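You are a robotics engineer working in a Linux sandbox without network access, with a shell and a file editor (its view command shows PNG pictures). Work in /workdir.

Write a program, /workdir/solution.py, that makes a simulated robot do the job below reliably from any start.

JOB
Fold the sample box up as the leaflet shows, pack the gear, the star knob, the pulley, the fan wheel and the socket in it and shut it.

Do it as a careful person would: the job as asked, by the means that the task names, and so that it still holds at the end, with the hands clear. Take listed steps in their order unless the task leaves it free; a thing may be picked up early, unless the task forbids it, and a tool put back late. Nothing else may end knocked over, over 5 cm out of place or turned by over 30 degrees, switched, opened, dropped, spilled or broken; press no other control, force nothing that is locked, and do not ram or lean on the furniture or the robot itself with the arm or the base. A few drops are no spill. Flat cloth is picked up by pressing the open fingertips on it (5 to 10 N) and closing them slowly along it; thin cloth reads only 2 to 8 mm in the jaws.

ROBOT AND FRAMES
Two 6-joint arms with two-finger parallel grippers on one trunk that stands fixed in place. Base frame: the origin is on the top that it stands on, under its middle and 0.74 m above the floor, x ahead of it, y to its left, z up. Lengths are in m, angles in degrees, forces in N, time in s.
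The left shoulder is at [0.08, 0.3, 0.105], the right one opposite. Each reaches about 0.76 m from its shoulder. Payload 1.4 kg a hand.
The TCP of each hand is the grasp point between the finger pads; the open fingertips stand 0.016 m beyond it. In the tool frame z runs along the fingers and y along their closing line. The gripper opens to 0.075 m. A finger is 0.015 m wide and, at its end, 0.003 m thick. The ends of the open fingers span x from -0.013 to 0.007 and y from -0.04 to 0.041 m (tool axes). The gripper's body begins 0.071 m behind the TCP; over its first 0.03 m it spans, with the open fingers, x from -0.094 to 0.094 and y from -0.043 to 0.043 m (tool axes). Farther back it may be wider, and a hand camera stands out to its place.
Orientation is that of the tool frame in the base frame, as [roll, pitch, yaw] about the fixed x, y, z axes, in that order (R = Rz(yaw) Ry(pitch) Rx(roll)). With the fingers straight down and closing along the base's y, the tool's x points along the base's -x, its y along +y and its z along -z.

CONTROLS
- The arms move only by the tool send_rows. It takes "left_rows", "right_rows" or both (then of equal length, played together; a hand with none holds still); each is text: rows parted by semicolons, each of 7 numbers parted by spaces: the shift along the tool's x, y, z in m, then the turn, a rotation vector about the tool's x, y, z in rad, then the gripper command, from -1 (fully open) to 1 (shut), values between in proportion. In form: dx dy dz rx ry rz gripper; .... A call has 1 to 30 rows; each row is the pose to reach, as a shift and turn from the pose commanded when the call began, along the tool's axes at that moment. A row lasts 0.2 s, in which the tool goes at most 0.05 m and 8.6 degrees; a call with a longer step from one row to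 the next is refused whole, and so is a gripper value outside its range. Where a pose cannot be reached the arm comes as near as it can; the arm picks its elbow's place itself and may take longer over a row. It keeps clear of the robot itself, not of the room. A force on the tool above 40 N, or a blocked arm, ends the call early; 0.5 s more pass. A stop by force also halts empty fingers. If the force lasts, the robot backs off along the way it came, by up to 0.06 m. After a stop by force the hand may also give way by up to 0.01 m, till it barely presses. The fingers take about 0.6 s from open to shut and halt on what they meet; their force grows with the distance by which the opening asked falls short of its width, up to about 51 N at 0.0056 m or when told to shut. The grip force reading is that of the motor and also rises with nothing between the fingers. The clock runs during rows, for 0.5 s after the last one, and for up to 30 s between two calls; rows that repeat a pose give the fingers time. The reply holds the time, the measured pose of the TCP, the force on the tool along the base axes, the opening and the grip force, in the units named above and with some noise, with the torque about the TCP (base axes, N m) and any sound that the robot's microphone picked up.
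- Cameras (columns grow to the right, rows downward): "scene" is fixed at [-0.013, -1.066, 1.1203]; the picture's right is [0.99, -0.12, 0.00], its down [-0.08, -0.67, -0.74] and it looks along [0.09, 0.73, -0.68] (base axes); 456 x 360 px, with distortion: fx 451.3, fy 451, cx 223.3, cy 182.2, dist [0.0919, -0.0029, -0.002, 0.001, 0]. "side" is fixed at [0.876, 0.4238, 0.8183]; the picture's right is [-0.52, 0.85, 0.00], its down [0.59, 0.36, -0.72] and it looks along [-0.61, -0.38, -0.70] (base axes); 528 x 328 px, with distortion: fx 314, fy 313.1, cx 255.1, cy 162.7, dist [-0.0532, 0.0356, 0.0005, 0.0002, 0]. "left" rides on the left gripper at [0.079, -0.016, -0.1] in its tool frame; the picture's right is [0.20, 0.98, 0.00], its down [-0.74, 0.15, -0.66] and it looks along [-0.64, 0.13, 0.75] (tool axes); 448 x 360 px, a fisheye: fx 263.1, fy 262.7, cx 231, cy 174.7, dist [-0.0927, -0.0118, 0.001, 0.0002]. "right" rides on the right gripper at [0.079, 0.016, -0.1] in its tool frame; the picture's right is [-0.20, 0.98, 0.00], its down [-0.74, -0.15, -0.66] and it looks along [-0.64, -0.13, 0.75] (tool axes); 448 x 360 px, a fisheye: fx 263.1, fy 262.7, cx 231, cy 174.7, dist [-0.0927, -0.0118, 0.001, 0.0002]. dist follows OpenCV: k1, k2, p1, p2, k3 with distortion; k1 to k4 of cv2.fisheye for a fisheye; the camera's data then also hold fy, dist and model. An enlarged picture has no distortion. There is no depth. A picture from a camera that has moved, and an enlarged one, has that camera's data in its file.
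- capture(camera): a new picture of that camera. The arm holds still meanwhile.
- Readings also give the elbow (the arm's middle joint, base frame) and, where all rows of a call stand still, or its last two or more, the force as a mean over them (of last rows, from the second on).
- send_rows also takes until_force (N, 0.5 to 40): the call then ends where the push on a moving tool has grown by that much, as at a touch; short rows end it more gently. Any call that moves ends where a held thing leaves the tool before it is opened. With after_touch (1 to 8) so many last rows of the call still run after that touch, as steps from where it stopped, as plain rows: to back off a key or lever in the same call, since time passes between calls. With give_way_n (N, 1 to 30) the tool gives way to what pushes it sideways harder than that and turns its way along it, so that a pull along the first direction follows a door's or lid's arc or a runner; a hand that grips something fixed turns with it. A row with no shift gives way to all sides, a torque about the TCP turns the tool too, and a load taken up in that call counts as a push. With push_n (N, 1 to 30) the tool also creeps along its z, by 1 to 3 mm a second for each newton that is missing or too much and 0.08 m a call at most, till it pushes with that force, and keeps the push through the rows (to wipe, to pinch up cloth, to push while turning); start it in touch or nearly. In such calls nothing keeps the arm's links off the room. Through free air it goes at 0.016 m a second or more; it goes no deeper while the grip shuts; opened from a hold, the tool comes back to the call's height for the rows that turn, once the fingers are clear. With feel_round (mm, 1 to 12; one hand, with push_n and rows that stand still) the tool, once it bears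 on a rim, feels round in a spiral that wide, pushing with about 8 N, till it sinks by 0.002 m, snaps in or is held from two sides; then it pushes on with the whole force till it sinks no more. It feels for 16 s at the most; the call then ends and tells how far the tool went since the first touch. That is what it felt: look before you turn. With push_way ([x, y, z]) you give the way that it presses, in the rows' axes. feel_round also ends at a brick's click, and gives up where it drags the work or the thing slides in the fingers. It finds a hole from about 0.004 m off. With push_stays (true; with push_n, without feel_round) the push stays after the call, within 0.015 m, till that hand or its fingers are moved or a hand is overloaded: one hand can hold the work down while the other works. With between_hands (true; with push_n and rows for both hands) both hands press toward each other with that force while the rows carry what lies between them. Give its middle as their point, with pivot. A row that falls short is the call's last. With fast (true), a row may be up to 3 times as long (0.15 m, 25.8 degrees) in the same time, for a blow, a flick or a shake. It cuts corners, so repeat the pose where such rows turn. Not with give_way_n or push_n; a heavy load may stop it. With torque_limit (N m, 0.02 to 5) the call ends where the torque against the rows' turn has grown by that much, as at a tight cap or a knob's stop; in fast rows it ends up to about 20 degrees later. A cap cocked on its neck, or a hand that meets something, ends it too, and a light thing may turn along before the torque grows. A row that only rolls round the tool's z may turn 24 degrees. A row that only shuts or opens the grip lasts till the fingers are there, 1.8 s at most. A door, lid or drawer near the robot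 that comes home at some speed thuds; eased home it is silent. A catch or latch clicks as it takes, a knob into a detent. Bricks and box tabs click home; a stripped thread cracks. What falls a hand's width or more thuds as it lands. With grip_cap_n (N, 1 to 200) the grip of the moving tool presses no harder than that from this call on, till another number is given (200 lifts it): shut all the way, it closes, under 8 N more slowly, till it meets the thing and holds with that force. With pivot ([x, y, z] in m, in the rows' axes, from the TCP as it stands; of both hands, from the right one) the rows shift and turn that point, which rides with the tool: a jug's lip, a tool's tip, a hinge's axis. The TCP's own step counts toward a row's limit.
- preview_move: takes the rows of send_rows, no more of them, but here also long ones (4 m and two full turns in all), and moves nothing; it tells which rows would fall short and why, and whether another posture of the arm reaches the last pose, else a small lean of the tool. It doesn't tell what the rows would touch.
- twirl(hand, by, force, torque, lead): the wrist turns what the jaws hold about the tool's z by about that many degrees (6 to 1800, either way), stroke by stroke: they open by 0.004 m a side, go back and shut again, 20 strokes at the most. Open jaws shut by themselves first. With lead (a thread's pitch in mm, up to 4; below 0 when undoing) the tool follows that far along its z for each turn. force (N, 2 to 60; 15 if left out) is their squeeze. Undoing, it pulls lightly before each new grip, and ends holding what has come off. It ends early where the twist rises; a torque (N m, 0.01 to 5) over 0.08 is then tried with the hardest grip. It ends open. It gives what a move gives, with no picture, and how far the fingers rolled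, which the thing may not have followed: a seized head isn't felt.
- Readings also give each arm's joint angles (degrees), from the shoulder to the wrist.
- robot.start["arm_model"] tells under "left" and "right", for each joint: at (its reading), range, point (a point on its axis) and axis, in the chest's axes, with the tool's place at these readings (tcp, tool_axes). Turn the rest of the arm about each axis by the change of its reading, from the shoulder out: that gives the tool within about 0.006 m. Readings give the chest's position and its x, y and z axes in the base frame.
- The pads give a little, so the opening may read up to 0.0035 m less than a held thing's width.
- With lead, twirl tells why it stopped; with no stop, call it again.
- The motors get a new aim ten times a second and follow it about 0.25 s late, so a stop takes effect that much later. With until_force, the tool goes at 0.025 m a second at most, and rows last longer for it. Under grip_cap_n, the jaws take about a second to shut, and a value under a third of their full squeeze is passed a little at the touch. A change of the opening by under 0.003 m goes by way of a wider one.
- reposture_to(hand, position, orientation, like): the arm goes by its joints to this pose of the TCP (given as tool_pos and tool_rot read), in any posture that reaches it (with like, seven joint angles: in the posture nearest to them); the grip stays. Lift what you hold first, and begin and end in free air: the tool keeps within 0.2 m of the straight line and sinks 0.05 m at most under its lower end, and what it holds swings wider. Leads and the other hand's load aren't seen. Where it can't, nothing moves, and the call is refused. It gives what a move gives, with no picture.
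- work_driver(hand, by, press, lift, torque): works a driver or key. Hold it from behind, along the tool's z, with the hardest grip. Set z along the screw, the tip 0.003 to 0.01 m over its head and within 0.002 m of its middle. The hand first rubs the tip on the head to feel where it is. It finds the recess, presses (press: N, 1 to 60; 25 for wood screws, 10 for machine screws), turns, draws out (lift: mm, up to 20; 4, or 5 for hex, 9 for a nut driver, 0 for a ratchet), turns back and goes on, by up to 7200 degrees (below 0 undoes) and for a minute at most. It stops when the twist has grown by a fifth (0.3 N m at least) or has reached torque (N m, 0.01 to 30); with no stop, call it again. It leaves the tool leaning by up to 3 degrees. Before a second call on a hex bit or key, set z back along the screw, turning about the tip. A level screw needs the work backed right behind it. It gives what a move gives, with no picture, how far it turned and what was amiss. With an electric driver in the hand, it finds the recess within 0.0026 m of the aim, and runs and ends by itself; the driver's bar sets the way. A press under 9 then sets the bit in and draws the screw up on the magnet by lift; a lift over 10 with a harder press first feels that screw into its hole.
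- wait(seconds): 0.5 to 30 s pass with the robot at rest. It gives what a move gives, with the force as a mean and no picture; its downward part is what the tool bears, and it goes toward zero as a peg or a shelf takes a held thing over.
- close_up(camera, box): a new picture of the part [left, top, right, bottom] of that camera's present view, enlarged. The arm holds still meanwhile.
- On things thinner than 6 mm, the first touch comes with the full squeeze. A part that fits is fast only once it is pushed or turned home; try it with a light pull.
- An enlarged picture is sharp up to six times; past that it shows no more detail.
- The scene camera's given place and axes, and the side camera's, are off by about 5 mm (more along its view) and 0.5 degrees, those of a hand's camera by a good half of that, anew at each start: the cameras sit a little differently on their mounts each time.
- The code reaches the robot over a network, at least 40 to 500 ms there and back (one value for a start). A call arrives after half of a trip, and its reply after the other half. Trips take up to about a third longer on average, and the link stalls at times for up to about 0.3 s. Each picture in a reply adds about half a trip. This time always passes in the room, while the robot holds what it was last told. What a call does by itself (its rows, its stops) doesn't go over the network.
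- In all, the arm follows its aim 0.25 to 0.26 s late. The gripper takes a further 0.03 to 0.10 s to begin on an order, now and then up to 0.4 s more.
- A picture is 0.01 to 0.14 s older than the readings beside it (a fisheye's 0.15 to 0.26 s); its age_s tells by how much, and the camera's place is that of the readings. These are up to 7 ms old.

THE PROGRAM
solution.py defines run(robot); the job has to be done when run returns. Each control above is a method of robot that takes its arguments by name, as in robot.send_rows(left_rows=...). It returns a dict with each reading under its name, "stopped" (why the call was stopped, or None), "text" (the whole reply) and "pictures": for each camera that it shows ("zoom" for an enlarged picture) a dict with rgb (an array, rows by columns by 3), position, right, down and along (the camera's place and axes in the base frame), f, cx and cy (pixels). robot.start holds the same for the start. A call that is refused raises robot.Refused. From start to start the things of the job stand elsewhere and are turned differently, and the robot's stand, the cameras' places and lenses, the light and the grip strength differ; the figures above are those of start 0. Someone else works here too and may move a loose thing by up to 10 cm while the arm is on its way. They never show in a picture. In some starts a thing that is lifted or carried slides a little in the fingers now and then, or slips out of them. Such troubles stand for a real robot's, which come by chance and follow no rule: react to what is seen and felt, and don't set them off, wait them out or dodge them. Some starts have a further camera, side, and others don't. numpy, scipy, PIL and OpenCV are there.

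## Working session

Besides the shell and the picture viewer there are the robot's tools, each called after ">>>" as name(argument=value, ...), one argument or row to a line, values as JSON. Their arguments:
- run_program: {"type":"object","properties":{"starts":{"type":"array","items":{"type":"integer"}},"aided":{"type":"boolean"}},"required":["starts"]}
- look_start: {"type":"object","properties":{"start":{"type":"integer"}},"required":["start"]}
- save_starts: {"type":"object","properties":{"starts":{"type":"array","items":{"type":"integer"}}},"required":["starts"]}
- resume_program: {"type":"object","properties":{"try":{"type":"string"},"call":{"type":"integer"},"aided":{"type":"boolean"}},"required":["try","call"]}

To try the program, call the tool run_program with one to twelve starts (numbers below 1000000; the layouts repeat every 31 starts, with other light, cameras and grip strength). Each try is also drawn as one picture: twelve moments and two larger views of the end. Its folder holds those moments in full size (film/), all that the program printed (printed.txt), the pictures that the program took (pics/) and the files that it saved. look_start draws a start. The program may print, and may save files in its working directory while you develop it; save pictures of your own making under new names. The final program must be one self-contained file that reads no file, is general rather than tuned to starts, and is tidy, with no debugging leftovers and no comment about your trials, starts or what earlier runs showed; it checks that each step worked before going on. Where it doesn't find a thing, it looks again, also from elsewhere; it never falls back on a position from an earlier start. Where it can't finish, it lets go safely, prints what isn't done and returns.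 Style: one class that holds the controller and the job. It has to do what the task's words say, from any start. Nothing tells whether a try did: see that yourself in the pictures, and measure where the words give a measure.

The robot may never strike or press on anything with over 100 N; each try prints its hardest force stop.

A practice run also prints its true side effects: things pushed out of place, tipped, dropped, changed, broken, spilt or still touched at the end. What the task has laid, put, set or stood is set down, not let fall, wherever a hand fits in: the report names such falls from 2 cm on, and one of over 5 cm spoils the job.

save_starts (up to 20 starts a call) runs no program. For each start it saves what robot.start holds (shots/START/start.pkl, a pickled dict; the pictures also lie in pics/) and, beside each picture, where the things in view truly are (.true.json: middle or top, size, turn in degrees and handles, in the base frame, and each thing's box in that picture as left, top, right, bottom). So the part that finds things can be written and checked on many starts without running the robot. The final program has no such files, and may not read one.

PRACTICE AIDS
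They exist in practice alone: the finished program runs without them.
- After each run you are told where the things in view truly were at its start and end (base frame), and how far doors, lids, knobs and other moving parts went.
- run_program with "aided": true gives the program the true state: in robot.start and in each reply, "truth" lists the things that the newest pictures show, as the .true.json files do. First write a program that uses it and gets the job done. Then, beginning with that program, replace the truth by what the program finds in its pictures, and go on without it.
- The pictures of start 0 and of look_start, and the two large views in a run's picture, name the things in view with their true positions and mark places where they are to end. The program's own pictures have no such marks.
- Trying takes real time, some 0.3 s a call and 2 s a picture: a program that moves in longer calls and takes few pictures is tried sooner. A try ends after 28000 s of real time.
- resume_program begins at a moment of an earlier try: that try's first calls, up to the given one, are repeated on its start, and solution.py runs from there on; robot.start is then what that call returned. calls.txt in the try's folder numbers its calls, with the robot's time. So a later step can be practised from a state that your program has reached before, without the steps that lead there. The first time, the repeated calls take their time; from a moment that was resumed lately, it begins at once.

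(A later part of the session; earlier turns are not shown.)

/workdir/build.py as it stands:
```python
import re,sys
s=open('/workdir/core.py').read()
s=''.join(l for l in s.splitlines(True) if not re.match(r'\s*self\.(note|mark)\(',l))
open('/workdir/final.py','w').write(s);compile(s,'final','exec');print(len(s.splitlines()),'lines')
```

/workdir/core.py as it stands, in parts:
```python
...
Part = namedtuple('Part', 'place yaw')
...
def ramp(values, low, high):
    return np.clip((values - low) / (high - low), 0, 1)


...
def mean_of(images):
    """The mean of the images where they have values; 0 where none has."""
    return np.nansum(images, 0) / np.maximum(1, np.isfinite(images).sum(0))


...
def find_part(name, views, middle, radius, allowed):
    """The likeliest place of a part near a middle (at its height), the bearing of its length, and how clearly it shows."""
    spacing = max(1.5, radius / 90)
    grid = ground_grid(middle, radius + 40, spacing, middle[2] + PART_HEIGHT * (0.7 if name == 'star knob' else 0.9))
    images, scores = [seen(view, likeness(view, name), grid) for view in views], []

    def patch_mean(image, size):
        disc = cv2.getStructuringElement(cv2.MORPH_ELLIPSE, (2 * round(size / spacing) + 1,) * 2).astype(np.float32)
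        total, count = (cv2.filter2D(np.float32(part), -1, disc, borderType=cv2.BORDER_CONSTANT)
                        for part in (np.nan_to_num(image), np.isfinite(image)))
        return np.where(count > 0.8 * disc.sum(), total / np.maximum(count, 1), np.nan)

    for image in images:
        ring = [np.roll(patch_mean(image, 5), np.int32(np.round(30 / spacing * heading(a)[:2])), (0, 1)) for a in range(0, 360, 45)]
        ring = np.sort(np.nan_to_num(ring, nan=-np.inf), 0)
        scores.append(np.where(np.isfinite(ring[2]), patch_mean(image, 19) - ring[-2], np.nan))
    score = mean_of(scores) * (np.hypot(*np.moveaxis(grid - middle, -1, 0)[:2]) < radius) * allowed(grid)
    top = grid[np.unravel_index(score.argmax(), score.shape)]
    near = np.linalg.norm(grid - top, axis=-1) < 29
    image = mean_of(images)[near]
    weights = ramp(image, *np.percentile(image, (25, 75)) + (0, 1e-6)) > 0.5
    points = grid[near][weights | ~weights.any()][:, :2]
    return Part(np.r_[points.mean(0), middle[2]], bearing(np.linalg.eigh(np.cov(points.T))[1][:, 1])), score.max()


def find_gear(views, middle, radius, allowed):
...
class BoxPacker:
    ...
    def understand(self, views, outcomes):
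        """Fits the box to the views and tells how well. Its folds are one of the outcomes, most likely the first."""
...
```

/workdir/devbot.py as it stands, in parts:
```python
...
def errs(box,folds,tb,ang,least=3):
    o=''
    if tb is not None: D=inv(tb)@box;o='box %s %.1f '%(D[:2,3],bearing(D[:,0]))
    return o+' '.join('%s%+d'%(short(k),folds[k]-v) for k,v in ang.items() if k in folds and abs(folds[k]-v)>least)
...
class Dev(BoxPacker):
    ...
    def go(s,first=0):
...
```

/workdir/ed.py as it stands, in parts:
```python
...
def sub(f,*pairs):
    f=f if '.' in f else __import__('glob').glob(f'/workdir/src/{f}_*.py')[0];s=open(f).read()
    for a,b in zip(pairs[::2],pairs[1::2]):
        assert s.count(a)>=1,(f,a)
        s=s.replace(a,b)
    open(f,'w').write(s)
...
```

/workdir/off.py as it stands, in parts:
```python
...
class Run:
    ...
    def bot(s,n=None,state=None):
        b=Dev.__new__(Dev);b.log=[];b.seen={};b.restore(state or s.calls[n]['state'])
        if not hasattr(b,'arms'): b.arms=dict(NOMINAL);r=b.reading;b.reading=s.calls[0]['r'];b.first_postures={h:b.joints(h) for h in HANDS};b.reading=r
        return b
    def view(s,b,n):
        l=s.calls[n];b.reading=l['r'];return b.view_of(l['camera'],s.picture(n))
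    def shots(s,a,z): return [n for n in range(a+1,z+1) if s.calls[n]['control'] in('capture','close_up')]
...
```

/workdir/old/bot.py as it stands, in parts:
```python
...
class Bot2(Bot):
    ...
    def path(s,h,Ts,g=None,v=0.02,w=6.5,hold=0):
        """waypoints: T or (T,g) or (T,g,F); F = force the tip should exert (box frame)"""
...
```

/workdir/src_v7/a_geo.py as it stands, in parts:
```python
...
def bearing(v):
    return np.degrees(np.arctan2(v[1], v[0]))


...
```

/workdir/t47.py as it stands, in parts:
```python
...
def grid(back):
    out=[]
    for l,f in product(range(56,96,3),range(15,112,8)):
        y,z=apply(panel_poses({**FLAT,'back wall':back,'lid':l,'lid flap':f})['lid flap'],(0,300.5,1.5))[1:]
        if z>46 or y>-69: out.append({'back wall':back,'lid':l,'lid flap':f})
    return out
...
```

```bash
cd /workdir; cat ed.py; python3 - <<'E'
from ed import *
sub('b','''    image = mean_of(images)[near]
    weights = ramp(image, *np.percentile(image, (25, 75)) + (0, 1e-6)) > 0.5
    points = grid[near][weights | ~weights.any()][:, :2]
    return Part(np.r_[points.mean(0), middle[2]], bearing(np.linalg.eigh(np.cov(points.T))[1][:, 1])), score.max()
''','''    image = mean_of(images)
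    inside = ramp(image[near], *np.percentile(image[near], (25, 75)) + (0, 1e-6)) > 0.5
    slopes = np.tensordot((1, 1j), np.gradient(gaussian_filter(image, 0.7)), 1)[near]
    yaw = np.angle((slopes ** 4 / (np.abs(slopes) ** 2 + 1e-9)).sum(), deg=True) / 4
    return Part(np.r_[grid[near][inside | ~inside.any()][:, :2].mean(0), middle[2]], yaw), score.max()
''','the bearing of its length, and how clearly it shows','the bearing of a straight side, and how clearly it shows')
E
sh mk.sh; grep -n "yaw" src/f_pack.py; grep -n "gaussian_filter" src/a_geo.py
cat > t76.py <<'E'
from off import *
for d in ('058_start21','059_start13'):
    R=Run(d);out=[]
    for rec in R.looks:
        a=rec['a']
        if not a or len(a[0])!=14 or len(a[0][0])!=1: continue
        name=list(a[0][0])[0]
        if name!='lid flap' or name not in rec['folds']: continue
        b=R.bot(state=rec['state']);ns=R.shots(rec['n'],rec['last']);print(d,rec['n'],ns,[R.calls[n]['camera'] for n in ns])
        cams=[];vs=[]
        for n in ns[:3]:
            if R.calls[n]['camera'] in cams: break
            cams.append(R.calls[n]['camera']);r=b.reading;vs.append(R.view(b,n));b.reading=r
        box,folds=b.box,dict(b.folds);res=[]
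        for top in (34,67):
            b.box,b.folds=box,dict(folds);sh=BoxPacker.understand(b,vs,a[0][:2]+[{name:x} for x in range(0,top,3)]);print(top,b.folds[name],rec['folds'][name],'share %.2f'%sh,errs(b.box,b.folds,rec['box'],rec['folds']))
E
timeout 200 python3 t76.py; timeout 250 python3 t73.py | tail -4
```

```text
"edit helpers"
def sub(f,*pairs):
    f=f if '.' in f else __import__('glob').glob(f'/workdir/src/{f}_*.py')[0];s=open(f).read()
    for a,b in zip(pairs[::2],pairs[1::2]):
        assert s.count(a)>=1,(f,a)
        s=s.replace(a,b)
    open(f,'w').write(s)
def cut(f,a,b,new):
    "replace from the text a up to (not including) the text b (None: the end)"
    f=f if '.' in f else __import__('glob').glob(f'/workdir/src/{f}_*.py')[0];s=open(f).read();i=s.index(a);j=s.index(b,i+1) if b else len(s)
    open(f,'w').write(s[:i]+new+s[j:])
41:        return Part(apply(inv(self.box), part.place), part.yaw - bearing(self.box[:, 0]))
55:        (place, yaw), spot = self.lying(name), self.free_spot(name)
56:        turns = yaw + np.arange(0, 360, 90 if name == 'socket' else 20)
73:        transfers, (planned, yaw), spot = self.transfers(name), self.parts[name], self.free_spot(name)
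84:        turn += ((self.parts[name].yaw - yaw + 45) % 90 - 45) * (name == 'socket')
15:from scipy.ndimage import gaussian_filter, map_coordinates, maximum_filter
058_start21 393 [394, 395, 396, 397] ['scene', 'side', 'left', 'right']
34 21.274058511723833 24.7 share 0.86 box [1.8 0.7] 0.1 lf-3 rlw-12
67 64.31565701253326 24.7 share 0.15 box [-0.7 19.3] -0.5 lf+39 rlw-13
059_start13 406 [407, 408, 409, 410] ['scene', 'side', 'left', 'right']
34 36.79836055293769 35.8 share 0.84 box [0.1 0.1] 0.3 
67 63.36906838171613 35.8 share 0.23 box [-0.2 11.1] 0.1 lf+27
 [43 43 43]]
46 [[1.0 0.9 0.9]
 [2.4 2.1 2.2]
 [4.0 4.7 4.4]]
```

```bash
cd /workdir; timeout 250 python3 t73.py; cat mock.py | head -60
```

```text
055_start11 597 spot fan wheel  [-19.0 -19.0 -19.0]
055_start120 528 spot fan wheel  [15.6 13.1 12.2]
056_start10 545 spot fan wheel  [16.1 15.1 13.2]
056_start16 615 spot fan wheel  [43 43 43]
058_start27 594 spot fan wheel  [15.9 13.3 11.0]
058_start29 593 spot fan wheel  [13.3 12.0 4.4]
058_start30 580 spot fan wheel  [-21 -19.0 -17.0]
059_start13 561 spot fan wheel  [27 22 22]
059_start13 574 spot fan wheel  [-14.0 -14.6 -13.5]
059_start2 691 spot fan wheel  [11.5 13.3 11.5]
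114 [[1.2 1.3 1.3]
 [5.9 6.9 5.4]
 [43 43 43]]
46 [[1.0 0.9 0.9]
 [2.4 2.1 2.2]
 [4.0 4.7 4.4]]
from devbot import *
from scipy.spatial.transform import Rotation as Ro
class Refused(Exception): pass
class Mock:
    Refused=Refused
    def __init__(s,start):
        s.start=pickle.load(open(f'/workdir/shots/{start}/start.pkl','rb'));s.r={k:v for k,v in s.start.items() if k.startswith(('left','right','time'))};s.r.update(stopped=None,text='',heard='click, click',left_grasp_force=10,right_grasp_force=10);s.calls=0
    def send_rows(s,**a):
        s.calls+=1
        for h in HANDS:
            if h+'_rows' not in a: continue
            T0=pose(Ro.from_euler('xyz',s.r[h+'_tool_rot'],degrees=True).as_matrix(),s.r[h+'_tool_pos']);P=np.eye(4);rows=[np.array(r.split(),float) for r in a[h+'_rows'].split(';')];assert len(rows)<=30
            for r in rows:
                T=nudge(r[:6]);d,w=apart(P,T);P=T
                if d>.05 or w>8.6: raise Refused(f'step {d} {w}')
            T=T0@T;s.r[h+'_tool_pos']=list(T[:3,3]);s.r[h+'_tool_rot']=list(Ro.from_matrix(T[:3,:3]).as_euler('xyz',degrees=True))
            cap=s.__dict__[h]=a.get('grip_cap_n',s.__dict__.get(h,200))
            s.r[h+'_width']=(1-r[6])*.0375 if r[6]<1 else {11:.068,13:.068,25:.002,CARRY_GRIP:.038}.get(cap,0)
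        s.r['time']+=.2*len(rows)+.8;return dict(s.r)
    def wait(s,seconds): s.r['time']+=seconds;return dict(s.r)
class MockDev(Dev):
    pics=0;quiet=False
    def look(s,*a,**k): MockDev.pics+=3
    def note(s,txt,hand=None):
        if txt.startswith('station'): print('   ',txt)
    def snap(s): pass
    def save(s): print('end t %.0f calls %d pics %d cpu %.0f'%(s.robot.r['time'],s.robot.calls,MockDev.pics,time.process_time()-s.c0))
    def shoot(s,*a): MockDev.pics+=1
    def spot_part(s,*a): return True
def truth0(start):
    tr={}
    for c in('scene','side','left','right'):
        f=f'/workdir/shots/{start}/pics/000_{c}.true.json'
        if os.path.exists(f): tr.update({t['name']:t for t in json.load(open(f))['things']})
    return tr
def setup(b,start):
    tr=truth0(start);b.box=true_box(tr,b.folds)[0]
    b.outward,b.edge={23:(heading(0),379.),30:(heading(0),475.)}.get(start,(heading(-45),325.))
    b.parts={k:Part(np.r_[np.array(t['centre'][:2])*1e3,8],t['yaw']) for k,t in tr.items() if k in SPOTS}
    t=tr.get('sample board') or dict(centre=np.mean([tr[k]['centre'] for k in SPOTS if k!='socket']+[tr['socket']['centre']]*2,0),yaw=tr['gear']['yaw']);b.board=np.float32(apply(flat_pose(*np.array(t['centre'][:2])*1e3,t['yaw']),[(85,125,0),(-85,125,0),(-85,-125,0),(85,-125,0)])[:,:2])
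if __name__=='__main__':
    for st in map(int,sys.argv[1:]):
        m=Mock(st);b=MockDev(m);setup(b,st);print('START',st,b.box[:2,3],'%.0f'%bearing(b.box[:,0]));MockDev.pics=0;b.go()
```

```bash
cd /workdir; rm -rf src_v8; cp -r src src_v8; cat > solution.py <<'E'
import sys;sys.path.insert(0,'/workdir')
from devbot import *
def run(robot):
    b=Dev(robot);b.cheat=False;b.tmax=1600;b.go()
E
python3 -c "import solution"; python3 build.py; python3 -m pyflakes final.py 2>&1 | head
```

```text
2005 lines
python3.13: No module named pyflakes
```

>>> run_program(
  starts=[157,178,183,176,181,184,156,170,162,174,164,159],
  aided=true,
)

```text
start 157: the program ran to its end; ended at 1125 s after 667 calls; force stops 0; side effects: none; picture: runs/061_start157/film.png
truly, at the start (base frame, m): sample box middle [0.229, 0.063, 0.002], turned 39.0 degrees; gear middle [0.513, 0.158, 0.017], turned 45.0 degrees; sample box inside top [0.227, 0.065, 0.003], turned 39.0 degrees; star knob middle [0.57, 0.215, 0.017], turned 45.0 degrees; pulley middle [0.458, 0.213, 0.017], turned 45.0 degrees; fan wheel middle [0.514, 0.27, 0.017], turned 45.0 degrees; socket middle [0.403, 0.268, 0.017], turned 45.0 degrees; sample board middle [0.49, 0.237, 0.004], turned 45.0 degrees; sample box right back ear middle [0.251, 0.209, 0.002], turned to 0.0 degrees (shut 90.0, open 0.0); sample box right side middle [0.313, 0.132, 0.002], turned to 0.0 degrees (shut 90.0, open 0.0); sample box right lid wing middle [0.182, 0.278, 0.002], turned to 0.0 degrees (shut 90.0, open 0.0); sample box right front ear middle [0.377, 0.053, 0.002], turned to -0.0 degrees (shut 90.0, open 0.0); sample box inner wall middle [0.323, -0.054, 0.002], turned to 0.0 degrees (shut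 90.0, open 0.0); sample box back wall middle [0.166, 0.141, 0.002], turned to -0.0 degrees (shut 90.0, open 0.0); sample box wall top middle [0.307, -0.034, 0.002], turned to -0.0 degrees (shut 90.0, open 0.0); sample box left front ear middle [0.208, -0.084, 0.002], turned to -0.0 degrees (shut 90.0, open 0.0)
truly, at the end (base frame, m): sample box middle [0.311, -0.019, 0.002], turned 0.0 degrees; gear middle [0.267, 0.013, 0.012], turned -93.0 degrees; sample box inside top [0.31, -0.017, 0.003], turned 0.0 degrees; star knob middle [0.359, 0.015, 0.012], turned 24.0 degrees; pulley middle [0.265, -0.052, 0.012], turned -3.0 degrees; fan wheel middle [0.359, -0.048, 0.012], turned 7.0 degrees; socket middle [0.312, -0.017, 0.012], turned 30.0 degrees; sample board middle [0.49, 0.237, 0.004], turned 45.0 degrees; sample box back wall middle [0.31, 0.059, 0.024], turned to 87.3 degrees (shut 90.0, open 0.0); sample box right back ear middle [0.371, 0.055, 0.024], turned to 89.4 degrees (shut 90.0, open 0.0); sample box left back ear middle [0.249, 0.054, 0.024], turned to 89.4 degrees (shut 90.0, open 0.0); sample box lid middle [0.31, -0.012, 0.045], turned to 93.8 degrees (shut 90.0, open 0.0); sample box right lid wing middle [0.391, -0.014, 0.028], turned to 96.5 degrees (shut 90.0, open 0.0); sample box right side middle [0.397, -0.019, 0.024], turned to 89.4 degrees (shut 90.0, open 0.0); sample box left lid wing middle [0.23, -0.015, 0.028], turned to 94.0 degrees (shut 90.0, open 0.0); sample box left side middle [0.224, -0.02, 0.024], turned to 89.4 degrees (shut 90.0, open 0.0)
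truly, parts that move: sample box right back ear turns from 90 (shut) to 0 (open) degrees: 0 at the start, -24.8 to 149 on the way, 89.4 at the end; sample box right side turns from 90 (shut) to 0 (open) degrees: 0 at the start, 0 to 144.9 on the way, 89.4 at the end; sample box right lid wing turns from 90 (shut) to 0 (open) degrees: 0 at the start, 0 to 169.4 on the way, 96.5 at the end; sample box right front ear turns from 90 (shut) to 0 (open) degrees: -0 at the start, -24.8 to 127.9 on the way, 89.6 at the end; sample box inner wall turns from 90 (shut) to 0 (open) degrees: 0 at the start, 0 to 109.2 on the way, 88.5 at the end; sample box back wall turns from 90 (shut) to 0 (open) degrees: -0 at the start, -0.2 to 91.2 on the way, 87.3 at the end; sample box wall top turns from 90 (shut) to 0 (open) degrees: -0 at the start, -0 to 100.3 on the way, 90.6 at the end; sample box left front ear turns from 90 (shut) to 0 (open) degrees: -0 at the start, -18.9 to 137.9 on the way, 89.6 at the end
DONE after shut the lid

start 178: the program ran to its end; ended at 1094 s after 634 calls; force stops 0; side effects: none; picture: runs/061_start178/film.png
truly, at the start (base frame, m): sample box middle [0.194, 0.099, 0.002], turned 73.0 degrees; gear middle [0.258, 0.496, 0.017], turned -179.0 degrees; sample box inside top [0.192, 0.1, 0.003], turned 73.0 degrees; star knob middle [0.178, 0.494, 0.017], turned -179.0 degrees; pulley middle [0.259, 0.418, 0.017], turned -179.0 degrees; fan wheel middle [0.179, 0.416, 0.017], turned -179.0 degrees; socket middle [0.261, 0.34, 0.017], turned -179.0 degrees; sample board middle [0.219, 0.423, 0.004], turned -179.0 degrees; sample box left front ear middle [0.259, -0.035, 0.002], turned to -0.0 degrees (shut 90.0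, open 0.0); sample box right back ear middle [0.132, 0.233, 0.002], turned to 0.0 degrees (shut 90.0, open 0.0); sample box right lid wing middle [0.036, 0.252, 0.002], turned to 0.0 degrees (shut 90.0, open 0.0); sample box right side middle [0.226, 0.204, 0.002], turned to 0.0 degrees (shut 90.0, open 0.0); sample box inner wall middle [0.338, 0.055, 0.002], turned to 0.0 degrees (shut 90.0, open 0.0); sample box wall top middle [0.314, 0.062, 0.002], turned to -0.0 degrees (shut 90.0, open 0.0); sample box left side middle [0.162, -0.005, 0.002], turned to 0.0 degrees (shut 90.0, open 0.0); sample box front wall middle [0.289, 0.07, 0.002], turned to -0.0 degrees (shut 90.0, open 0.0)
truly, at the end (base frame, m): sample box middle [0.283, -0.027, 0.002], turned -2.0 degrees; gear middle [0.236, 0.006, 0.012], turned 173.0 degrees; sample box inside top [0.283, -0.025, 0.003], turned -2.0 degrees; pulley middle [0.236, -0.054, 0.012], turned -179.0 degrees; fan wheel middle [0.331, -0.056, 0.012], turned -167.0 degrees; socket middle [0.284, -0.026, 0.012], turned -152.0 degrees; sample board middle [0.219, 0.423, 0.004], turned -179.0 degrees; sample box back wall middle [0.286, 0.051, 0.024], turned to 87.2 degrees (shut 90.0, open 0.0); sample box right back ear middle [0.347, 0.045, 0.024], turned to 89.4 degrees (shut 90.0, open 0.0); sample box left back ear middle [0.224, 0.049, 0.024], turned to 89.4 degrees (shut 90.0, open 0.0); sample box lid middle [0.283, -0.019, 0.046], turned to 93.1 degrees (shut 90.0, open 0.0); sample box right lid wing middle [0.363, -0.025, 0.029], turned to 97.9 degrees (shut 90.0, open 0.0); sample box right side middle [0.37, -0.029, 0.024], turned to 89.7 degrees (shut 90.0, open 0.0); sample box left lid wing middle [0.203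, -0.02, 0.029], turned to 95.3 degrees (shut 90.0, open 0.0); sample box left side middle [0.197, -0.024, 0.024], turned to 89.5 degrees (shut 90.0, open 0.0); box leaflet middle [-0.155, -0.287, 0.133], turned 106.0 degrees
truly, parts that move: sample box left front ear turns from 90 (shut) to 0 (open) degrees: -0 at the start, -13.8 to 144.3 on the way, 89.6 at the end; sample box right back ear turns from 90 (shut) to 0 (open) degrees: 0 at the start, -27.9 to 149.5 on the way, 89.4 at the end; sample box right lid wing turns from 90 (shut) to 0 (open) degrees: 0 at the start, 0 to 172 on the way, 97.9 at the end; sample box right side turns from 90 (shut) to 0 (open) degrees: 0 at the start, 0 to 146.3 on the way, 89.7 at the end; sample box inner wall turns from 90 (shut) to 0 (open) degrees: 0 at the start, 0 to 109.8 on the way, 86 at the end; sample box wall top turns from 90 (shut) to 0 (open) degrees: -0 at the start, -0 to 105.3 on the way, 93.1 at the end; sample box left side turns from 90 (shut) to 0 (open) degrees: 0 at the start, 0 to 141 on the way, 89.5 at the end; sample box front wall turns from 90 (shut) to 0 (open) degrees: -0 at the start, -0.1 to 91 on the way, 89.4 at the end
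DONE after shut the lid

start 183: the program ran to its end; ended at 1146 s after 644 calls; force stops 0; side effects: none; picture: runs/061_start183/film.png
truly, at the start (base frame, m): sample box middle [0.271, 0.062, 0.002], turned 48.0 degrees; gear middle [0.503, 0.206, 0.017], turned 36.0 degrees; sample box inside top [0.27, 0.063, 0.003], turned 48.0 degrees; star knob middle [0.568, 0.253, 0.017], turned 36.0 degrees; pulley middle [0.457, 0.269, 0.017], turned 36.0 degrees; fan wheel middle [0.522, 0.316, 0.017], turned 36.0 degrees; socket middle [0.411, 0.332, 0.017], turned 36.0 degrees; sample board middle [0.493, 0.288, 0.004], turned 36.0 degrees; sample box right back ear middle [0.271, 0.209, 0.002], turned to 0.0 degrees (shut 90.0, open 0.0); sample box right side middle [0.344, 0.143, 0.002], turned to 0.0 degrees (shut 90.0, open 0.0); sample box right lid wing middle [0.192, 0.267, 0.002], turned to 0.0 degrees (shut 90.0, open 0.0); sample box right front ear middle [0.42, 0.074, 0.002], turned to -0.0 degrees (shut 90.0, open 0.0); sample box left front ear middle [0.273, -0.087, 0.002], turned to -0.0 degrees (shut 90.0, open 0.0); sample box back wall middle [0.198, 0.128, 0.002], turned to -0.0 degrees (shut 90.0, open 0.0); sample box inner wall middle [0.383, -0.039, 0.002], turned to 0.0 degrees (shut 90.0, open 0.0); sample box wall top middle [0.364, -0.022, 0.002], turned to -0.0 degrees (shut 90.0, open 0.0)
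truly, at the end (base frame, m): sample box middle [0.31, -0.021, 0.002], turned -1.0 degrees; gear middle [0.262, 0.013, 0.012], turned 67.0 degrees; sample box inside top [0.31, -0.019, 0.003], turned -1.0 degrees; star knob middle [0.36, 0.012, 0.012], turned 43.0 degrees; pulley middle [0.265, -0.047, 0.012], turned 42.0 degrees; fan wheel middle [0.359, -0.051, 0.012], turned 42.0 degrees; socket middle [0.311, -0.017, 0.012], turned 44.0 degrees; sample board middle [0.493, 0.288, 0.004], turned 36.0 degrees; sample box back wall middle [0.311, 0.057, 0.024], turned to 87.3 degrees (shut 90.0, open 0.0); sample box right back ear middle [0.372, 0.051, 0.024], turned to 89.4 degrees (shut 90.0, open 0.0); sample box left back ear middle [0.25, 0.053, 0.024], turned to 89.4 degrees (shut 90.0, open 0.0); sample box lid middle [0.31, -0.014, 0.045], turned to 94.1 degrees (shut 90.0, open 0.0); sample box right lid wing middle [0.391, -0.018, 0.028], turned to 92.7 degrees (shut 90.0, open 0.0); sample box left lid wing middle [0.229, -0.015, 0.028], turned to 92.6 degrees (shut 90.0, open 0.0); sample box right side middle [0.397, -0.022, 0.024], turned to 89.4 degrees (shut 90.0, open 0.0); sample box left side middle [0.223, -0.02, 0.024], turned to 89.6 degrees (shut 90.0, open 0.0)
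truly, parts that move: sample box right back ear turns from 90 (shut) to 0 (open) degrees: 0 at the start, -13.4 to 152.4 on the way, 89.4 at the end; sample box right side turns from 90 (shut) to 0 (open) degrees: 0 at the start, 0 to 140.9 on the way, 89.4 at the end; sample box right lid wing turns from 90 (shut) to 0 (open) degrees: 0 at the start, 0 to 158.5 on the way, 92.7 at the end; sample box right front ear turns from 90 (shut) to 0 (open) degrees: -0 at the start, -13.4 to 145.5 on the way, 89.6 at the end; sample box left front ear turns from 90 (shut) to 0 (open) degrees: -0 at the start, -17.3 to 139.5 on the way, 89.6 at the end; sample box back wall turns from 90 (shut) to 0 (open) degrees: -0 at the start, -0.5 to 90.6 on the way, 87.3 at the end; sample box inner wall turns from 90 (shut) to 0 (open) degrees: 0 at the start, 0 to 110.3 on the way, 88.3 at the end; sample box wall top turns from 90 (shut) to 0 (open) degrees: -0 at the start, -0 to 101.6 on the way, 90.8 at the end
DONE after shut the lid

start 176: the program ran to its end; ended at 1055 s after 667 calls; force stops 1, the hardest at 40 N; side effects: none; picture: runs/061_start176/film.png
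truly, at the start (base frame, m): sample box middle [0.252, 0.058, 0.002], turned 45.0 degrees; gear middle [0.509, 0.184, 0.017], turned 45.0 degrees; sample box inside top [0.25, 0.06, 0.003], turned 45.0 degrees; star knob middle [0.566, 0.24, 0.017], turned 45.0 degrees; pulley middle [0.454, 0.239, 0.017], turned 45.0 degrees; fan wheel middle [0.51, 0.296, 0.017], turned 45.0 degrees; socket middle [0.399, 0.294, 0.017], turned 45.0 degrees; sample board middle [0.486, 0.263, 0.004], turned 45.0 degrees; sample box right back ear middle [0.258, 0.205, 0.002], turned to 0.0 degrees (shut 90.0, open 0.0); sample box right side middle [0.328, 0.136, 0.002], turned to 0.0 degrees (shut 90.0, open 0.0); sample box right lid wing middle [0.182, 0.267, 0.002], turned to 0.0 degrees (shut 90.0, open 0.0); sample box right front ear middle [0.401, 0.064, 0.002], turned to -0.0 degrees (shut 90.0, open 0.0); sample box inner wall middle [0.359, -0.048, 0.002], turned to 0.0 degrees (shut 90.0, open 0.0); sample box left front ear middle [0.247, -0.091, 0.002], turned to -0.0 degrees (shut 90.0, open 0.0); sample box wall top middle [0.341, -0.03, 0.002], turned to -0.0 degrees (shut 90.0, open 0.0); sample box back wall middle [0.181, 0.128, 0.002], turned to -0.0 degrees (shut 90.0, open 0.0)
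truly, at the end (base frame, m): sample box middle [0.31, -0.02, 0.002], turned 0.0 degrees; gear middle [0.263, 0.013, 0.012], turned 92.0 degrees; sample box inside top [0.31, -0.018, 0.003], turned 0.0 degrees; star knob middle [0.357, 0.014, 0.012], turned 46.0 degrees; pulley middle [0.265, -0.048, 0.012], turned -6.0 degrees; fan wheel middle [0.358, -0.05, 0.012], turned 50.0 degrees; socket middle [0.314, -0.016, 0.012], turned 89.0 degrees; sample board middle [0.486, 0.263, 0.004], turned 45.0 degrees; sample box back wall middle [0.31, 0.058, 0.024], turned to 87.3 degrees (shut 90.0, open 0.0); sample box right back ear middle [0.371, 0.054, 0.024], turned to 89.4 degrees (shut 90.0, open 0.0); sample box left back ear middle [0.249, 0.053, 0.024], turned to 89.4 degrees (shut 90.0, open 0.0); sample box lid middle [0.31, -0.013, 0.045], turned to 93.9 degrees (shut 90.0, open 0.0); sample box right lid wing middle [0.39, -0.014, 0.028], turned to 97.1 degrees (shut 90.0, open 0.0); sample box right side middle [0.397, -0.019, 0.024], turned to 89.4 degrees (shut 90.0, open 0.0); sample box left lid wing middle [0.229, -0.016, 0.028], turned to 91.5 degrees (shut 90.0, open 0.0); sample box left side middle [0.224, -0.02, 0.024], turned to 89.7 degrees (shut 90.0, open 0.0)
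truly, parts that move: sample box right back ear turns from 90 (shut) to 0 (open) degrees: 0 at the start, -18.8 to 155.6 on the way, 89.4 at the end; sample box right side turns from 90 (shut) to 0 (open) degrees: 0 at the start, 0 to 142.7 on the way, 89.4 at the end; sample box right lid wing turns from 90 (shut) to 0 (open) degrees: 0 at the start, 0 to 168.1 on the way, 97.1 at the end; sample box right front ear turns from 90 (shut) to 0 (open) degrees: -0 at the start, -18.8 to 143.3 on the way, 89.6 at the end; sample box inner wall turns from 90 (shut) to 0 (open) degrees: 0 at the start, 0 to 105.9 on the way, 87.8 at the end; sample box left front ear turns from 90 (shut) to 0 (open) degrees: -0 at the start, -22.5 to 141.2 on the way, 89.6 at the end; sample box wall top turns from 90 (shut) to 0 (open) degrees: -0 at the start, -0 to 98.6 on the way, 91.3 at the end; sample box back wall turns from 90 (shut) to 0 (open) degrees: -0 at the start, -0.4 to 90.7 on the way, 87.3 at the end
DONE after shut the lid

start 181: the program ran to its end; ended at 1272 s after 659 calls; force stops 0; side effects: none; picture: runs/061_start181/film.png
truly, at the start (base frame, m): sample box middle [0.257, 0.074, 0.002], turned 33.0 degrees; gear middle [0.438, 0.27, 0.017], turned 43.0 degrees; sample box inside top [0.256, 0.075, 0.003], turned 33.0 degrees; star knob middle [0.496, 0.324, 0.017], turned 43.0 degrees; pulley middle [0.385, 0.327, 0.017], turned 43.0 degrees; fan wheel middle [0.444, 0.381, 0.017], turned 43.0 degrees; socket middle [0.332, 0.385, 0.017], turned 43.0 degrees; sample board middle [0.418, 0.35, 0.004], turned 43.0 degrees; sample box right back ear middle [0.296, 0.215, 0.002], turned to 0.0 degrees (shut 90.0, open 0.0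); sample box right lid wing middle [0.235, 0.292, 0.002], turned to 0.0 degrees (shut 90.0, open 0.0); sample box right side middle [0.349, 0.132, 0.002], turned to 0.0 degrees (shut 90.0, open 0.0); sample box back wall middle [0.204, 0.157, 0.002], turned to -0.0 degrees (shut 90.0, open 0.0); sample box right front ear middle [0.404, 0.046, 0.002], turned to -0.0 degrees (shut 90.0, open 0.0); sample box lid middle [0.153, 0.236, 0.002], turned to 0.0 degrees (shut 90.0, open 0.0); sample box inner wall middle [0.338, -0.053, 0.002], turned to 0.0 degrees (shut 90.0, open 0.0); sample box wall top middle [0.325, -0.032, 0.002], turned to -0.0 degrees (shut 90.0, open 0.0)
truly, at the end (base frame, m): sample box middle [0.307, -0.021, 0.002], turned 0.0 degrees; gear middle [0.26, 0.013, 0.012], turned 41.0 degrees; sample box inside top [0.307, -0.019, 0.003], turned 0.0 degrees; star knob middle [0.353, 0.012, 0.012], turned 37.0 degrees; pulley middle [0.264, -0.047, 0.012], turned 50.0 degrees; fan wheel middle [0.354, -0.051, 0.012], turned 41.0 degrees; socket middle [0.308, -0.016, 0.012], turned 14.0 degrees; sample board middle [0.418, 0.35, 0.004], turned 43.0 degrees; sample box back wall middle [0.307, 0.057, 0.024], turned to 87.3 degrees (shut 90.0, open 0.0); sample box right back ear middle [0.368, 0.053, 0.024], turned to 89.4 degrees (shut 90.0, open 0.0); sample box left back ear middle [0.246, 0.053, 0.024], turned to 89.4 degrees (shut 90.0, open 0.0); sample box lid middle [0.307, -0.013, 0.045], turned to 94.2 degrees (shut 90.0, open 0.0); sample box right lid wing middle [0.388, -0.016, 0.027], turned to 91.4 degrees (shut 90.0, open 0.0); sample box left lid wing middle [0.226, -0.015, 0.027], turned to 93.1 degrees (shut 90.0, open 0.0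); sample box right side middle [0.393, -0.021, 0.024], turned to 90.0 degrees (shut 90.0, open 0.0); sample box left side middle [0.22, -0.02, 0.024], turned to 89.8 degrees (shut 90.0, open 0.0)
truly, parts that move: sample box right back ear turns from 90 (shut) to 0 (open) degrees: 0 at the start, -22.4 to 154.9 on the way, 89.4 at the end; sample box right lid wing turns from 90 (shut) to 0 (open) degrees: 0 at the start, 0 to 159.5 on the way, 91.4 at the end; sample box right side turns from 90 (shut) to 0 (open) degrees: 0 at the start, 0 to 144 on the way, 90 at the end; sample box back wall turns from 90 (shut) to 0 (open) degrees: -0 at the start, -0.3 to 90.7 on the way, 87.3 at the end; sample box right front ear turns from 90 (shut) to 0 (open) degrees: -0 at the start, -22.4 to 151.8 on the way, 89.6 at the end; sample box lid turns from 90 (shut) to 0 (open) degrees: 0 at the start, -0.3 to 94.2 on the way, 94.2 at the end; sample box inner wall turns from 90 (shut) to 0 (open) degrees: 0 at the start, 0 to 110.5 on the way, 87.8 at the end; sample box wall top turns from 90 (shut) to 0 (open) degrees: -0 at the start, -0 to 101.2 on the way, 91.3 at the end
DONE after shut the lid

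start 184: the program ran to its end; ended at 1147 s after 689 calls; force stops 0; side effects: none; picture: runs/061_start184/film.png
truly, at the start (base frame, m): sample box middle [0.189, -0.005, 0.002], turned 51.0 degrees; gear middle [0.451, 0.28, 0.017], turned -147.0 degrees; sample box inside top [0.188, -0.004, 0.003], turned 51.0 degrees; star knob middle [0.384, 0.237, 0.017], turned -147.0 degrees; pulley middle [0.494, 0.215, 0.017], turned -147.0 degrees; fan wheel middle [0.426, 0.171, 0.017], turned -147.0 degrees; socket middle [0.536, 0.149, 0.017], turned -147.0 degrees; sample board middle [0.457, 0.198, 0.004], turned -147.0 degrees; sample box inner wall middle [0.306, -0.1, 0.002], turned to 0.0 degrees (shut 90.0, open 0.0); sample box wall top middle [0.286, -0.084, 0.002], turned to -0.0 degrees (shut 90.0, open 0.0); sample box left front ear middle [0.2, -0.154, 0.002], turned to -0.0 degrees (shut 90.0, open 0.0); sample box right side middle [0.258, 0.079, 0.002], turned to 0.0 degrees (shut 90.0, open 0.0); sample box right back ear middle [0.181, 0.141, 0.002], turned to 0.0 degrees (shut 90.0, open 0.0); sample box front wall middle [0.266, -0.068, 0.002], turned to -0.0 degrees (shut 90.0, open 0.0); sample box right front ear middle [0.337, 0.015, 0.002], turned to -0.0 degrees (shut 90.0, open 0.0); sample box right lid wing middle [0.099, 0.195, 0.002], turned to 0.0 degrees (shut 90.0, open 0.0)
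truly, at the end (base frame, m): sample box middle [0.31, -0.02, 0.002], turned -2.0 degrees; gear middle [0.265, 0.013, 0.012], turned 163.0 degrees; sample box inside top [0.31, -0.019, 0.003], turned -2.0 degrees; star knob middle [0.36, 0.009, 0.012], turned 165.0 degrees; pulley middle [0.264, -0.05, 0.012], turned 126.0 degrees; fan wheel middle [0.359, -0.052, 0.012], turned 157.0 degrees; socket middle [0.313, -0.021, 0.012], turned 178.0 degrees; sample board middle [0.457, 0.198, 0.004], turned -147.0 degrees; sample box back wall middle [0.313, 0.057, 0.024], turned to 87.3 degrees (shut 90.0, open 0.0); sample box right back ear middle [0.374, 0.051, 0.024], turned to 89.4 degrees (shut 90.0, open 0.0); sample box left back ear middle [0.251, 0.055, 0.024], turned to 89.3 degrees (shut 90.0, open 0.0); sample box lid middle [0.311, -0.013, 0.045], turned to 93.6 degrees (shut 90.0, open 0.0); sample box right lid wing middle [0.391, -0.018, 0.028], turned to 94.9 degrees (shut 90.0, open 0.0); sample box left lid wing middle [0.229, -0.014, 0.028], turned to 92.0 degrees (shut 90.0, open 0.0); sample box right side middle [0.397, -0.023, 0.024], turned to 89.8 degrees (shut 90.0, open 0.0); sample box left side middle [0.224, -0.018, 0.024], turned to 89.4 degrees (shut 90.0, open 0.0)
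truly, parts that move: sample box inner wall turns from 90 (shut) to 0 (open) degrees: 0 at the start, 0 to 107.2 on the way, 88.8 at the end; sample box wall top turns from 90 (shut) to 0 (open) degrees: -0 at the start, -0 to 100.2 on the way, 90.3 at the end; sample box left front ear turns from 90 (shut) to 0 (open) degrees: -0 at the start, -13.1 to 143.4 on the way, 89.6 at the end; sample box right side turns from 90 (shut) to 0 (open) degrees: 0 at the start, 0 to 141.1 on the way, 89.8 at the end; sample box right back ear turns from 90 (shut) to 0 (open) degrees: 0 at the start, -13.9 to 157.7 on the way, 89.4 at the end; sample box front wall turns from 90 (shut) to 0 (open) degrees: -0 at the start, -0 to 91 on the way, 89.3 at the end; sample box right front ear turns from 90 (shut) to 0 (open) degrees: -0 at the start, -13.9 to 151.2 on the way, 89.6 at the end; sample box right lid wing turns from 90 (shut) to 0 (open) degrees: 0 at the start, 0 to 165.9 on the way, 94.9 at the end
DONE after shut the lid

start 156: the program ran to its end; ended at 956 s after 642 calls; force stops 0; side effects: none; picture: runs/061_start156/film.png
truly, at the start (base frame, m): sample box middle [0.224, 0.011, 0.002], turned 70.0 degrees; gear middle [0.411, 0.369, 0.017], turned -142.0 degrees; sample box inside top [0.223, 0.011, 0.003], turned 70.0 degrees; star knob middle [0.348, 0.32, 0.017], turned -142.0 degrees; pulley middle [0.459, 0.308, 0.017], turned -142.0 degrees; fan wheel middle [0.396, 0.258, 0.017], turned -142.0 degrees; socket middle [0.507, 0.246, 0.017], turned -142.0 degrees; sample board middle [0.424, 0.288, 0.004], turned -142.0 degrees; sample box left front ear middle [0.283, -0.126, 0.002], turned to -0.0 degrees (shut 90.0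, open 0.0); sample box right front ear middle [0.357, 0.079, 0.002], turned to -0.0 degrees (shut 90.0, open 0.0); sample box right side middle [0.261, 0.114, 0.002], turned to 0.0 degrees (shut 90.0, open 0.0); sample box inner wall middle [0.366, -0.04, 0.002], turned to 0.0 degrees (shut 90.0, open 0.0); sample box wall top middle [0.342, -0.032, 0.002], turned to -0.0 degrees (shut 90.0, open 0.0); sample box right back ear middle [0.169, 0.147, 0.002], turned to 0.0 degrees (shut 90.0, open 0.0); sample box front wall middle [0.318, -0.023, 0.002], turned to -0.0 degrees (shut 90.0, open 0.0); sample box left side middle [0.187, -0.092, 0.002], turned to 0.0 degrees (shut 90.0, open 0.0)
truly, at the end (base frame, m): sample box middle [0.308, -0.019, 0.002], turned 0.0 degrees; gear middle [0.263, 0.014, 0.012], turned -149.0 degrees; star knob middle [0.356, 0.013, 0.012], turned -149.0 degrees; pulley middle [0.262, -0.049, 0.012], turned 177.0 degrees; fan wheel middle [0.354, -0.055, 0.012], turned -120.0 degrees; socket middle [0.307, -0.019, 0.012], turned -151.0 degrees; sample board middle [0.424, 0.288, 0.004], turned -142.0 degrees; sample box back wall middle [0.307, 0.059, 0.024], turned to 87.3 degrees (shut 90.0, open 0.0); sample box left back ear middle [0.246, 0.054, 0.024], turned to 89.3 degrees (shut 90.0, open 0.0); sample box lid middle [0.308, -0.012, 0.046], turned to 93.5 degrees (shut 90.0, open 0.0); sample box right lid wing middle [0.388, -0.014, 0.029], turned to 95.2 degrees (shut 90.0, open 0.0); sample box right side middle [0.395, -0.018, 0.024], turned to 89.3 degrees (shut 90.0, open 0.0); sample box left lid wing middle [0.226, -0.015, 0.028], turned to 92.5 degrees (shut 90.0, open 0.0); sample box left side middle [0.221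, -0.019, 0.024], turned to 89.3 degrees (shut 90.0, open 0.0)
truly, parts that move: sample box left front ear turns from 90 (shut) to 0 (open) degrees: -0 at the start, -18.1 to 136.3 on the way, 89.6 at the end; sample box right front ear turns from 90 (shut) to 0 (open) degrees: -0 at the start, -13.3 to 142.4 on the way, 89.6 at the end; sample box right side turns from 90 (shut) to 0 (open) degrees: 0 at the start, 0 to 140.8 on the way, 89.3 at the end; sample box inner wall turns from 90 (shut) to 0 (open) degrees: 0 at the start, 0 to 109.9 on the way, 89.6 at the end; sample box wall top turns from 90 (shut) to 0 (open) degrees: -0 at the start, -0 to 100.6 on the way, 89.5 at the end; sample box right back ear turns from 90 (shut) to 0 (open) degrees: 0 at the start, -13.3 to 154.1 on the way, 89.3 at the end; sample box front wall turns from 90 (shut) to 0 (open) degrees: -0 at the start, -0 to 91.9 on the way, 89.3 at the end; sample box left side turns from 90 (shut) to 0 (open) degrees: 0 at the start, 0 to 142.5 on the way, 89.3 at the end
DONE after shut the lid

start 170: the program ran to its end; ended at 1099 s after 649 calls; force stops 0; side effects: none; picture: runs/061_start170/film.png
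truly, at the start (base frame, m): sample box middle [0.225, 0.061, 0.002], turned 37.0 degrees; gear middle [0.558, 0.211, 0.017], turned 61.0 degrees; sample box inside top [0.224, 0.063, 0.003], turned 37.0 degrees; star knob middle [0.597, 0.281, 0.017], turned 61.0 degrees; pulley middle [0.49, 0.249, 0.017], turned 61.0 degrees; fan wheel middle [0.529, 0.319, 0.017], turned 61.0 degrees; socket middle [0.422, 0.288, 0.017], turned 61.0 degrees; sample board middle [0.515, 0.281, 0.004], turned 61.0 degrees; sample box right back ear middle [0.252, 0.206, 0.002], turned to 0.0 degrees (shut 90.0, open 0.0); sample box right side middle [0.312, 0.127, 0.002], turned to 0.0 degrees (shut 90.0, open 0.0); sample box right lid wing middle [0.185, 0.277, 0.002], turned to 0.0 degrees (shut 90.0, open 0.0); sample box right front ear middle [0.373, 0.046, 0.002], turned to -0.0 degrees (shut 90.0, open 0.0); sample box inner wall middle [0.316, -0.059, 0.002], turned to 0.0 degrees (shut 90.0, open 0.0); sample box wall top middle [0.301, -0.038, 0.002], turned to -0.0 degrees (shut 90.0, open 0.0); sample box back wall middle [0.165, 0.14, 0.002], turned to -0.0 degrees (shut 90.0, open 0.0); sample box left front ear middle [0.2, -0.086, 0.002], turned to -0.0 degrees (shut 90.0, open 0.0)
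truly, at the end (base frame, m): sample box middle [0.309, -0.021, 0.002], turned -1.0 degrees; gear middle [0.26, 0.012, 0.012], turned 69.0 degrees; sample box inside top [0.309, -0.019, 0.003], turned -1.0 degrees; star knob middle [0.354, 0.01, 0.012], turned 58.0 degrees; pulley middle [0.262, -0.049, 0.012], turned 20.0 degrees; fan wheel middle [0.355, -0.053, 0.012], turned 61.0 degrees; socket middle [0.31, -0.021, 0.012], turned 75.0 degrees; sample board middle [0.515, 0.282, 0.004], turned 61.0 degrees; sample box back wall middle [0.31, 0.057, 0.024], turned to 87.3 degrees (shut 90.0, open 0.0); sample box right back ear middle [0.371, 0.051, 0.024], turned to 89.3 degrees (shut 90.0, open 0.0); sample box left back ear middle [0.248, 0.053, 0.024], turned to 89.4 degrees (shut 90.0, open 0.0); sample box lid middle [0.309, -0.014, 0.046], turned to 93.5 degrees (shut 90.0, open 0.0); sample box right lid wing middle [0.389, -0.018, 0.029], turned to 95.5 degrees (shut 90.0, open 0.0); sample box left lid wing middle [0.227, -0.015, 0.028], turned to 91.3 degrees (shut 90.0, open 0.0); sample box right side middle [0.395, -0.023, 0.024], turned to 89.3 degrees (shut 90.0, open 0.0); sample box left side middle [0.222, -0.02, 0.024], turned to 89.3 degrees (shut 90.0, open 0.0)
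truly, parts that move: sample box right back ear turns from 90 (shut) to 0 (open) degrees: 0 at the start, -18.1 to 156.6 on the way, 89.3 at the end; sample box right side turns from 90 (shut) to 0 (open) degrees: 0 at the start, 0 to 142.5 on the way, 89.3 at the end; sample box right lid wing turns from 90 (shut) to 0 (open) degrees: 0 at the start, 0 to 164.9 on the way, 95.5 at the end; sample box right front ear turns from 90 (shut) to 0 (open) degrees: -0 at the start, -18.2 to 122.3 on the way, 89.6 at the end; sample box inner wall turns from 90 (shut) to 0 (open) degrees: 0 at the start, 0 to 108.7 on the way, 91.1 at the end; sample box wall top turns from 90 (shut) to 0 (open) degrees: -0 at the start, -0 to 100.9 on the way, 88 at the end; sample box back wall turns from 90 (shut) to 0 (open) degrees: -0 at the start, -0.3 to 91.4 on the way, 87.3 at the end; sample box left front ear turns from 90 (shut) to 0 (open) degrees: -0 at the start, -17.9 to 135.7 on the way, 89.6 at the end
DONE after shut the lid

start 162: the program ran to its end; ended at 1128 s after 649 calls; force stops 0; side effects: none; picture: runs/061_start162/film.png
truly, at the start (base frame, m): sample box middle [0.188, 0.028, 0.002], turned 40.0 degrees; gear middle [0.453, 0.29, 0.017], turned -140.0 degrees; sample box inside top [0.187, 0.029, 0.003], turned 40.0 degrees; star knob middle [0.391, 0.239, 0.017], turned -140.0 degrees; pulley middle [0.503, 0.23, 0.017], turned -140.0 degrees; fan wheel middle [0.441, 0.179, 0.017], turned -140.0 degrees; socket middle [0.553, 0.17, 0.017], turned -140.0 degrees; sample board middle [0.468, 0.209, 0.004], turned -140.0 degrees; sample box right back ear middle [0.207, 0.173, 0.002], turned to 0.0 degrees (shut 90.0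, open 0.0); sample box right side middle [0.271, 0.098, 0.002], turned to 0.0 degrees (shut 90.0, open 0.0); sample box inner wall middle [0.285, -0.087, 0.002], turned to 0.0 degrees (shut 90.0, open 0.0); sample box right lid wing middle [0.137, 0.242, 0.002], turned to 0.0 degrees (shut 90.0, open 0.0); sample box wall top middle [0.269, -0.068, 0.002], turned to -0.0 degrees (shut 90.0, open 0.0); sample box right front ear middle [0.337, 0.02, 0.002], turned to -0.0 degrees (shut 90.0, open 0.0); sample box left front ear middle [0.17, -0.12, 0.002], turned to -0.0 degrees (shut 90.0, open 0.0); sample box front wall middle [0.252, -0.048, 0.002], turned to -0.0 degrees (shut 90.0, open 0.0)
truly, at the end (base frame, m): sample box middle [0.305, -0.017, 0.002], turned 0.0 degrees; gear middle [0.26, 0.017, 0.012], turned 136.0 degrees; sample box inside top [0.305, -0.015, 0.003], turned 0.0 degrees; star knob middle [0.353, 0.016, 0.012], turned -173.0 degrees; pulley middle [0.256, -0.044, 0.012], turned 147.0 degrees; fan wheel middle [0.353, -0.047, 0.012], turned 170.0 degrees; socket middle [0.304, -0.014, 0.012], turned 104.0 degrees; sample board middle [0.468, 0.209, 0.004], turned -140.0 degrees; sample box back wall middle [0.306, 0.061, 0.024], turned to 87.3 degrees (shut 90.0, open 0.0); sample box right back ear middle [0.367, 0.056, 0.024], turned to 89.4 degrees (shut 90.0, open 0.0); sample box left back ear middle [0.245, 0.057, 0.024], turned to 89.4 degrees (shut 90.0, open 0.0); sample box lid middle [0.305, -0.01, 0.045], turned to 93.9 degrees (shut 90.0, open 0.0); sample box right lid wing middle [0.386, -0.013, 0.028], turned to 93.6 degrees (shut 90.0, open 0.0); sample box left lid wing middle [0.225, -0.012, 0.028], turned to 93.8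 degrees (shut 90.0, open 0.0); sample box right side middle [0.392, -0.017, 0.024], turned to 89.7 degrees (shut 90.0, open 0.0); sample box left side middle [0.219, -0.016, 0.024], turned to 89.4 degrees (shut 90.0, open 0.0)
truly, parts that move: sample box right back ear turns from 90 (shut) to 0 (open) degrees: 0 at the start, -14.8 to 153.1 on the way, 89.4 at the end; sample box right side turns from 90 (shut) to 0 (open) degrees: 0 at the start, 0 to 141.5 on the way, 89.7 at the end; sample box inner wall turns from 90 (shut) to 0 (open) degrees: 0 at the start, 0 to 108.9 on the way, 89.8 at the end; sample box right lid wing turns from 90 (shut) to 0 (open) degrees: 0 at the start, 0 to 161 on the way, 93.6 at the end; sample box wall top turns from 90 (shut) to 0 (open) degrees: -0 at the start, -0 to 102.6 on the way, 89.3 at the end; sample box right front ear turns from 90 (shut) to 0 (open) degrees: -0 at the start, -14.8 to 144.3 on the way, 89.6 at the end; sample box left front ear turns from 90 (shut) to 0 (open) degrees: -0 at the start, -19.7 to 138.2 on the way, 89.6 at the end; sample box front wall turns from 90 (shut) to 0 (open) degrees: -0 at the start, -0 to 91.9 on the way, 89.3 at the end
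DONE after shut the lid

start 174: the program ran to its end; ended at 951 s after 655 calls; force stops 0; side effects: none; picture: runs/061_start174/film.png
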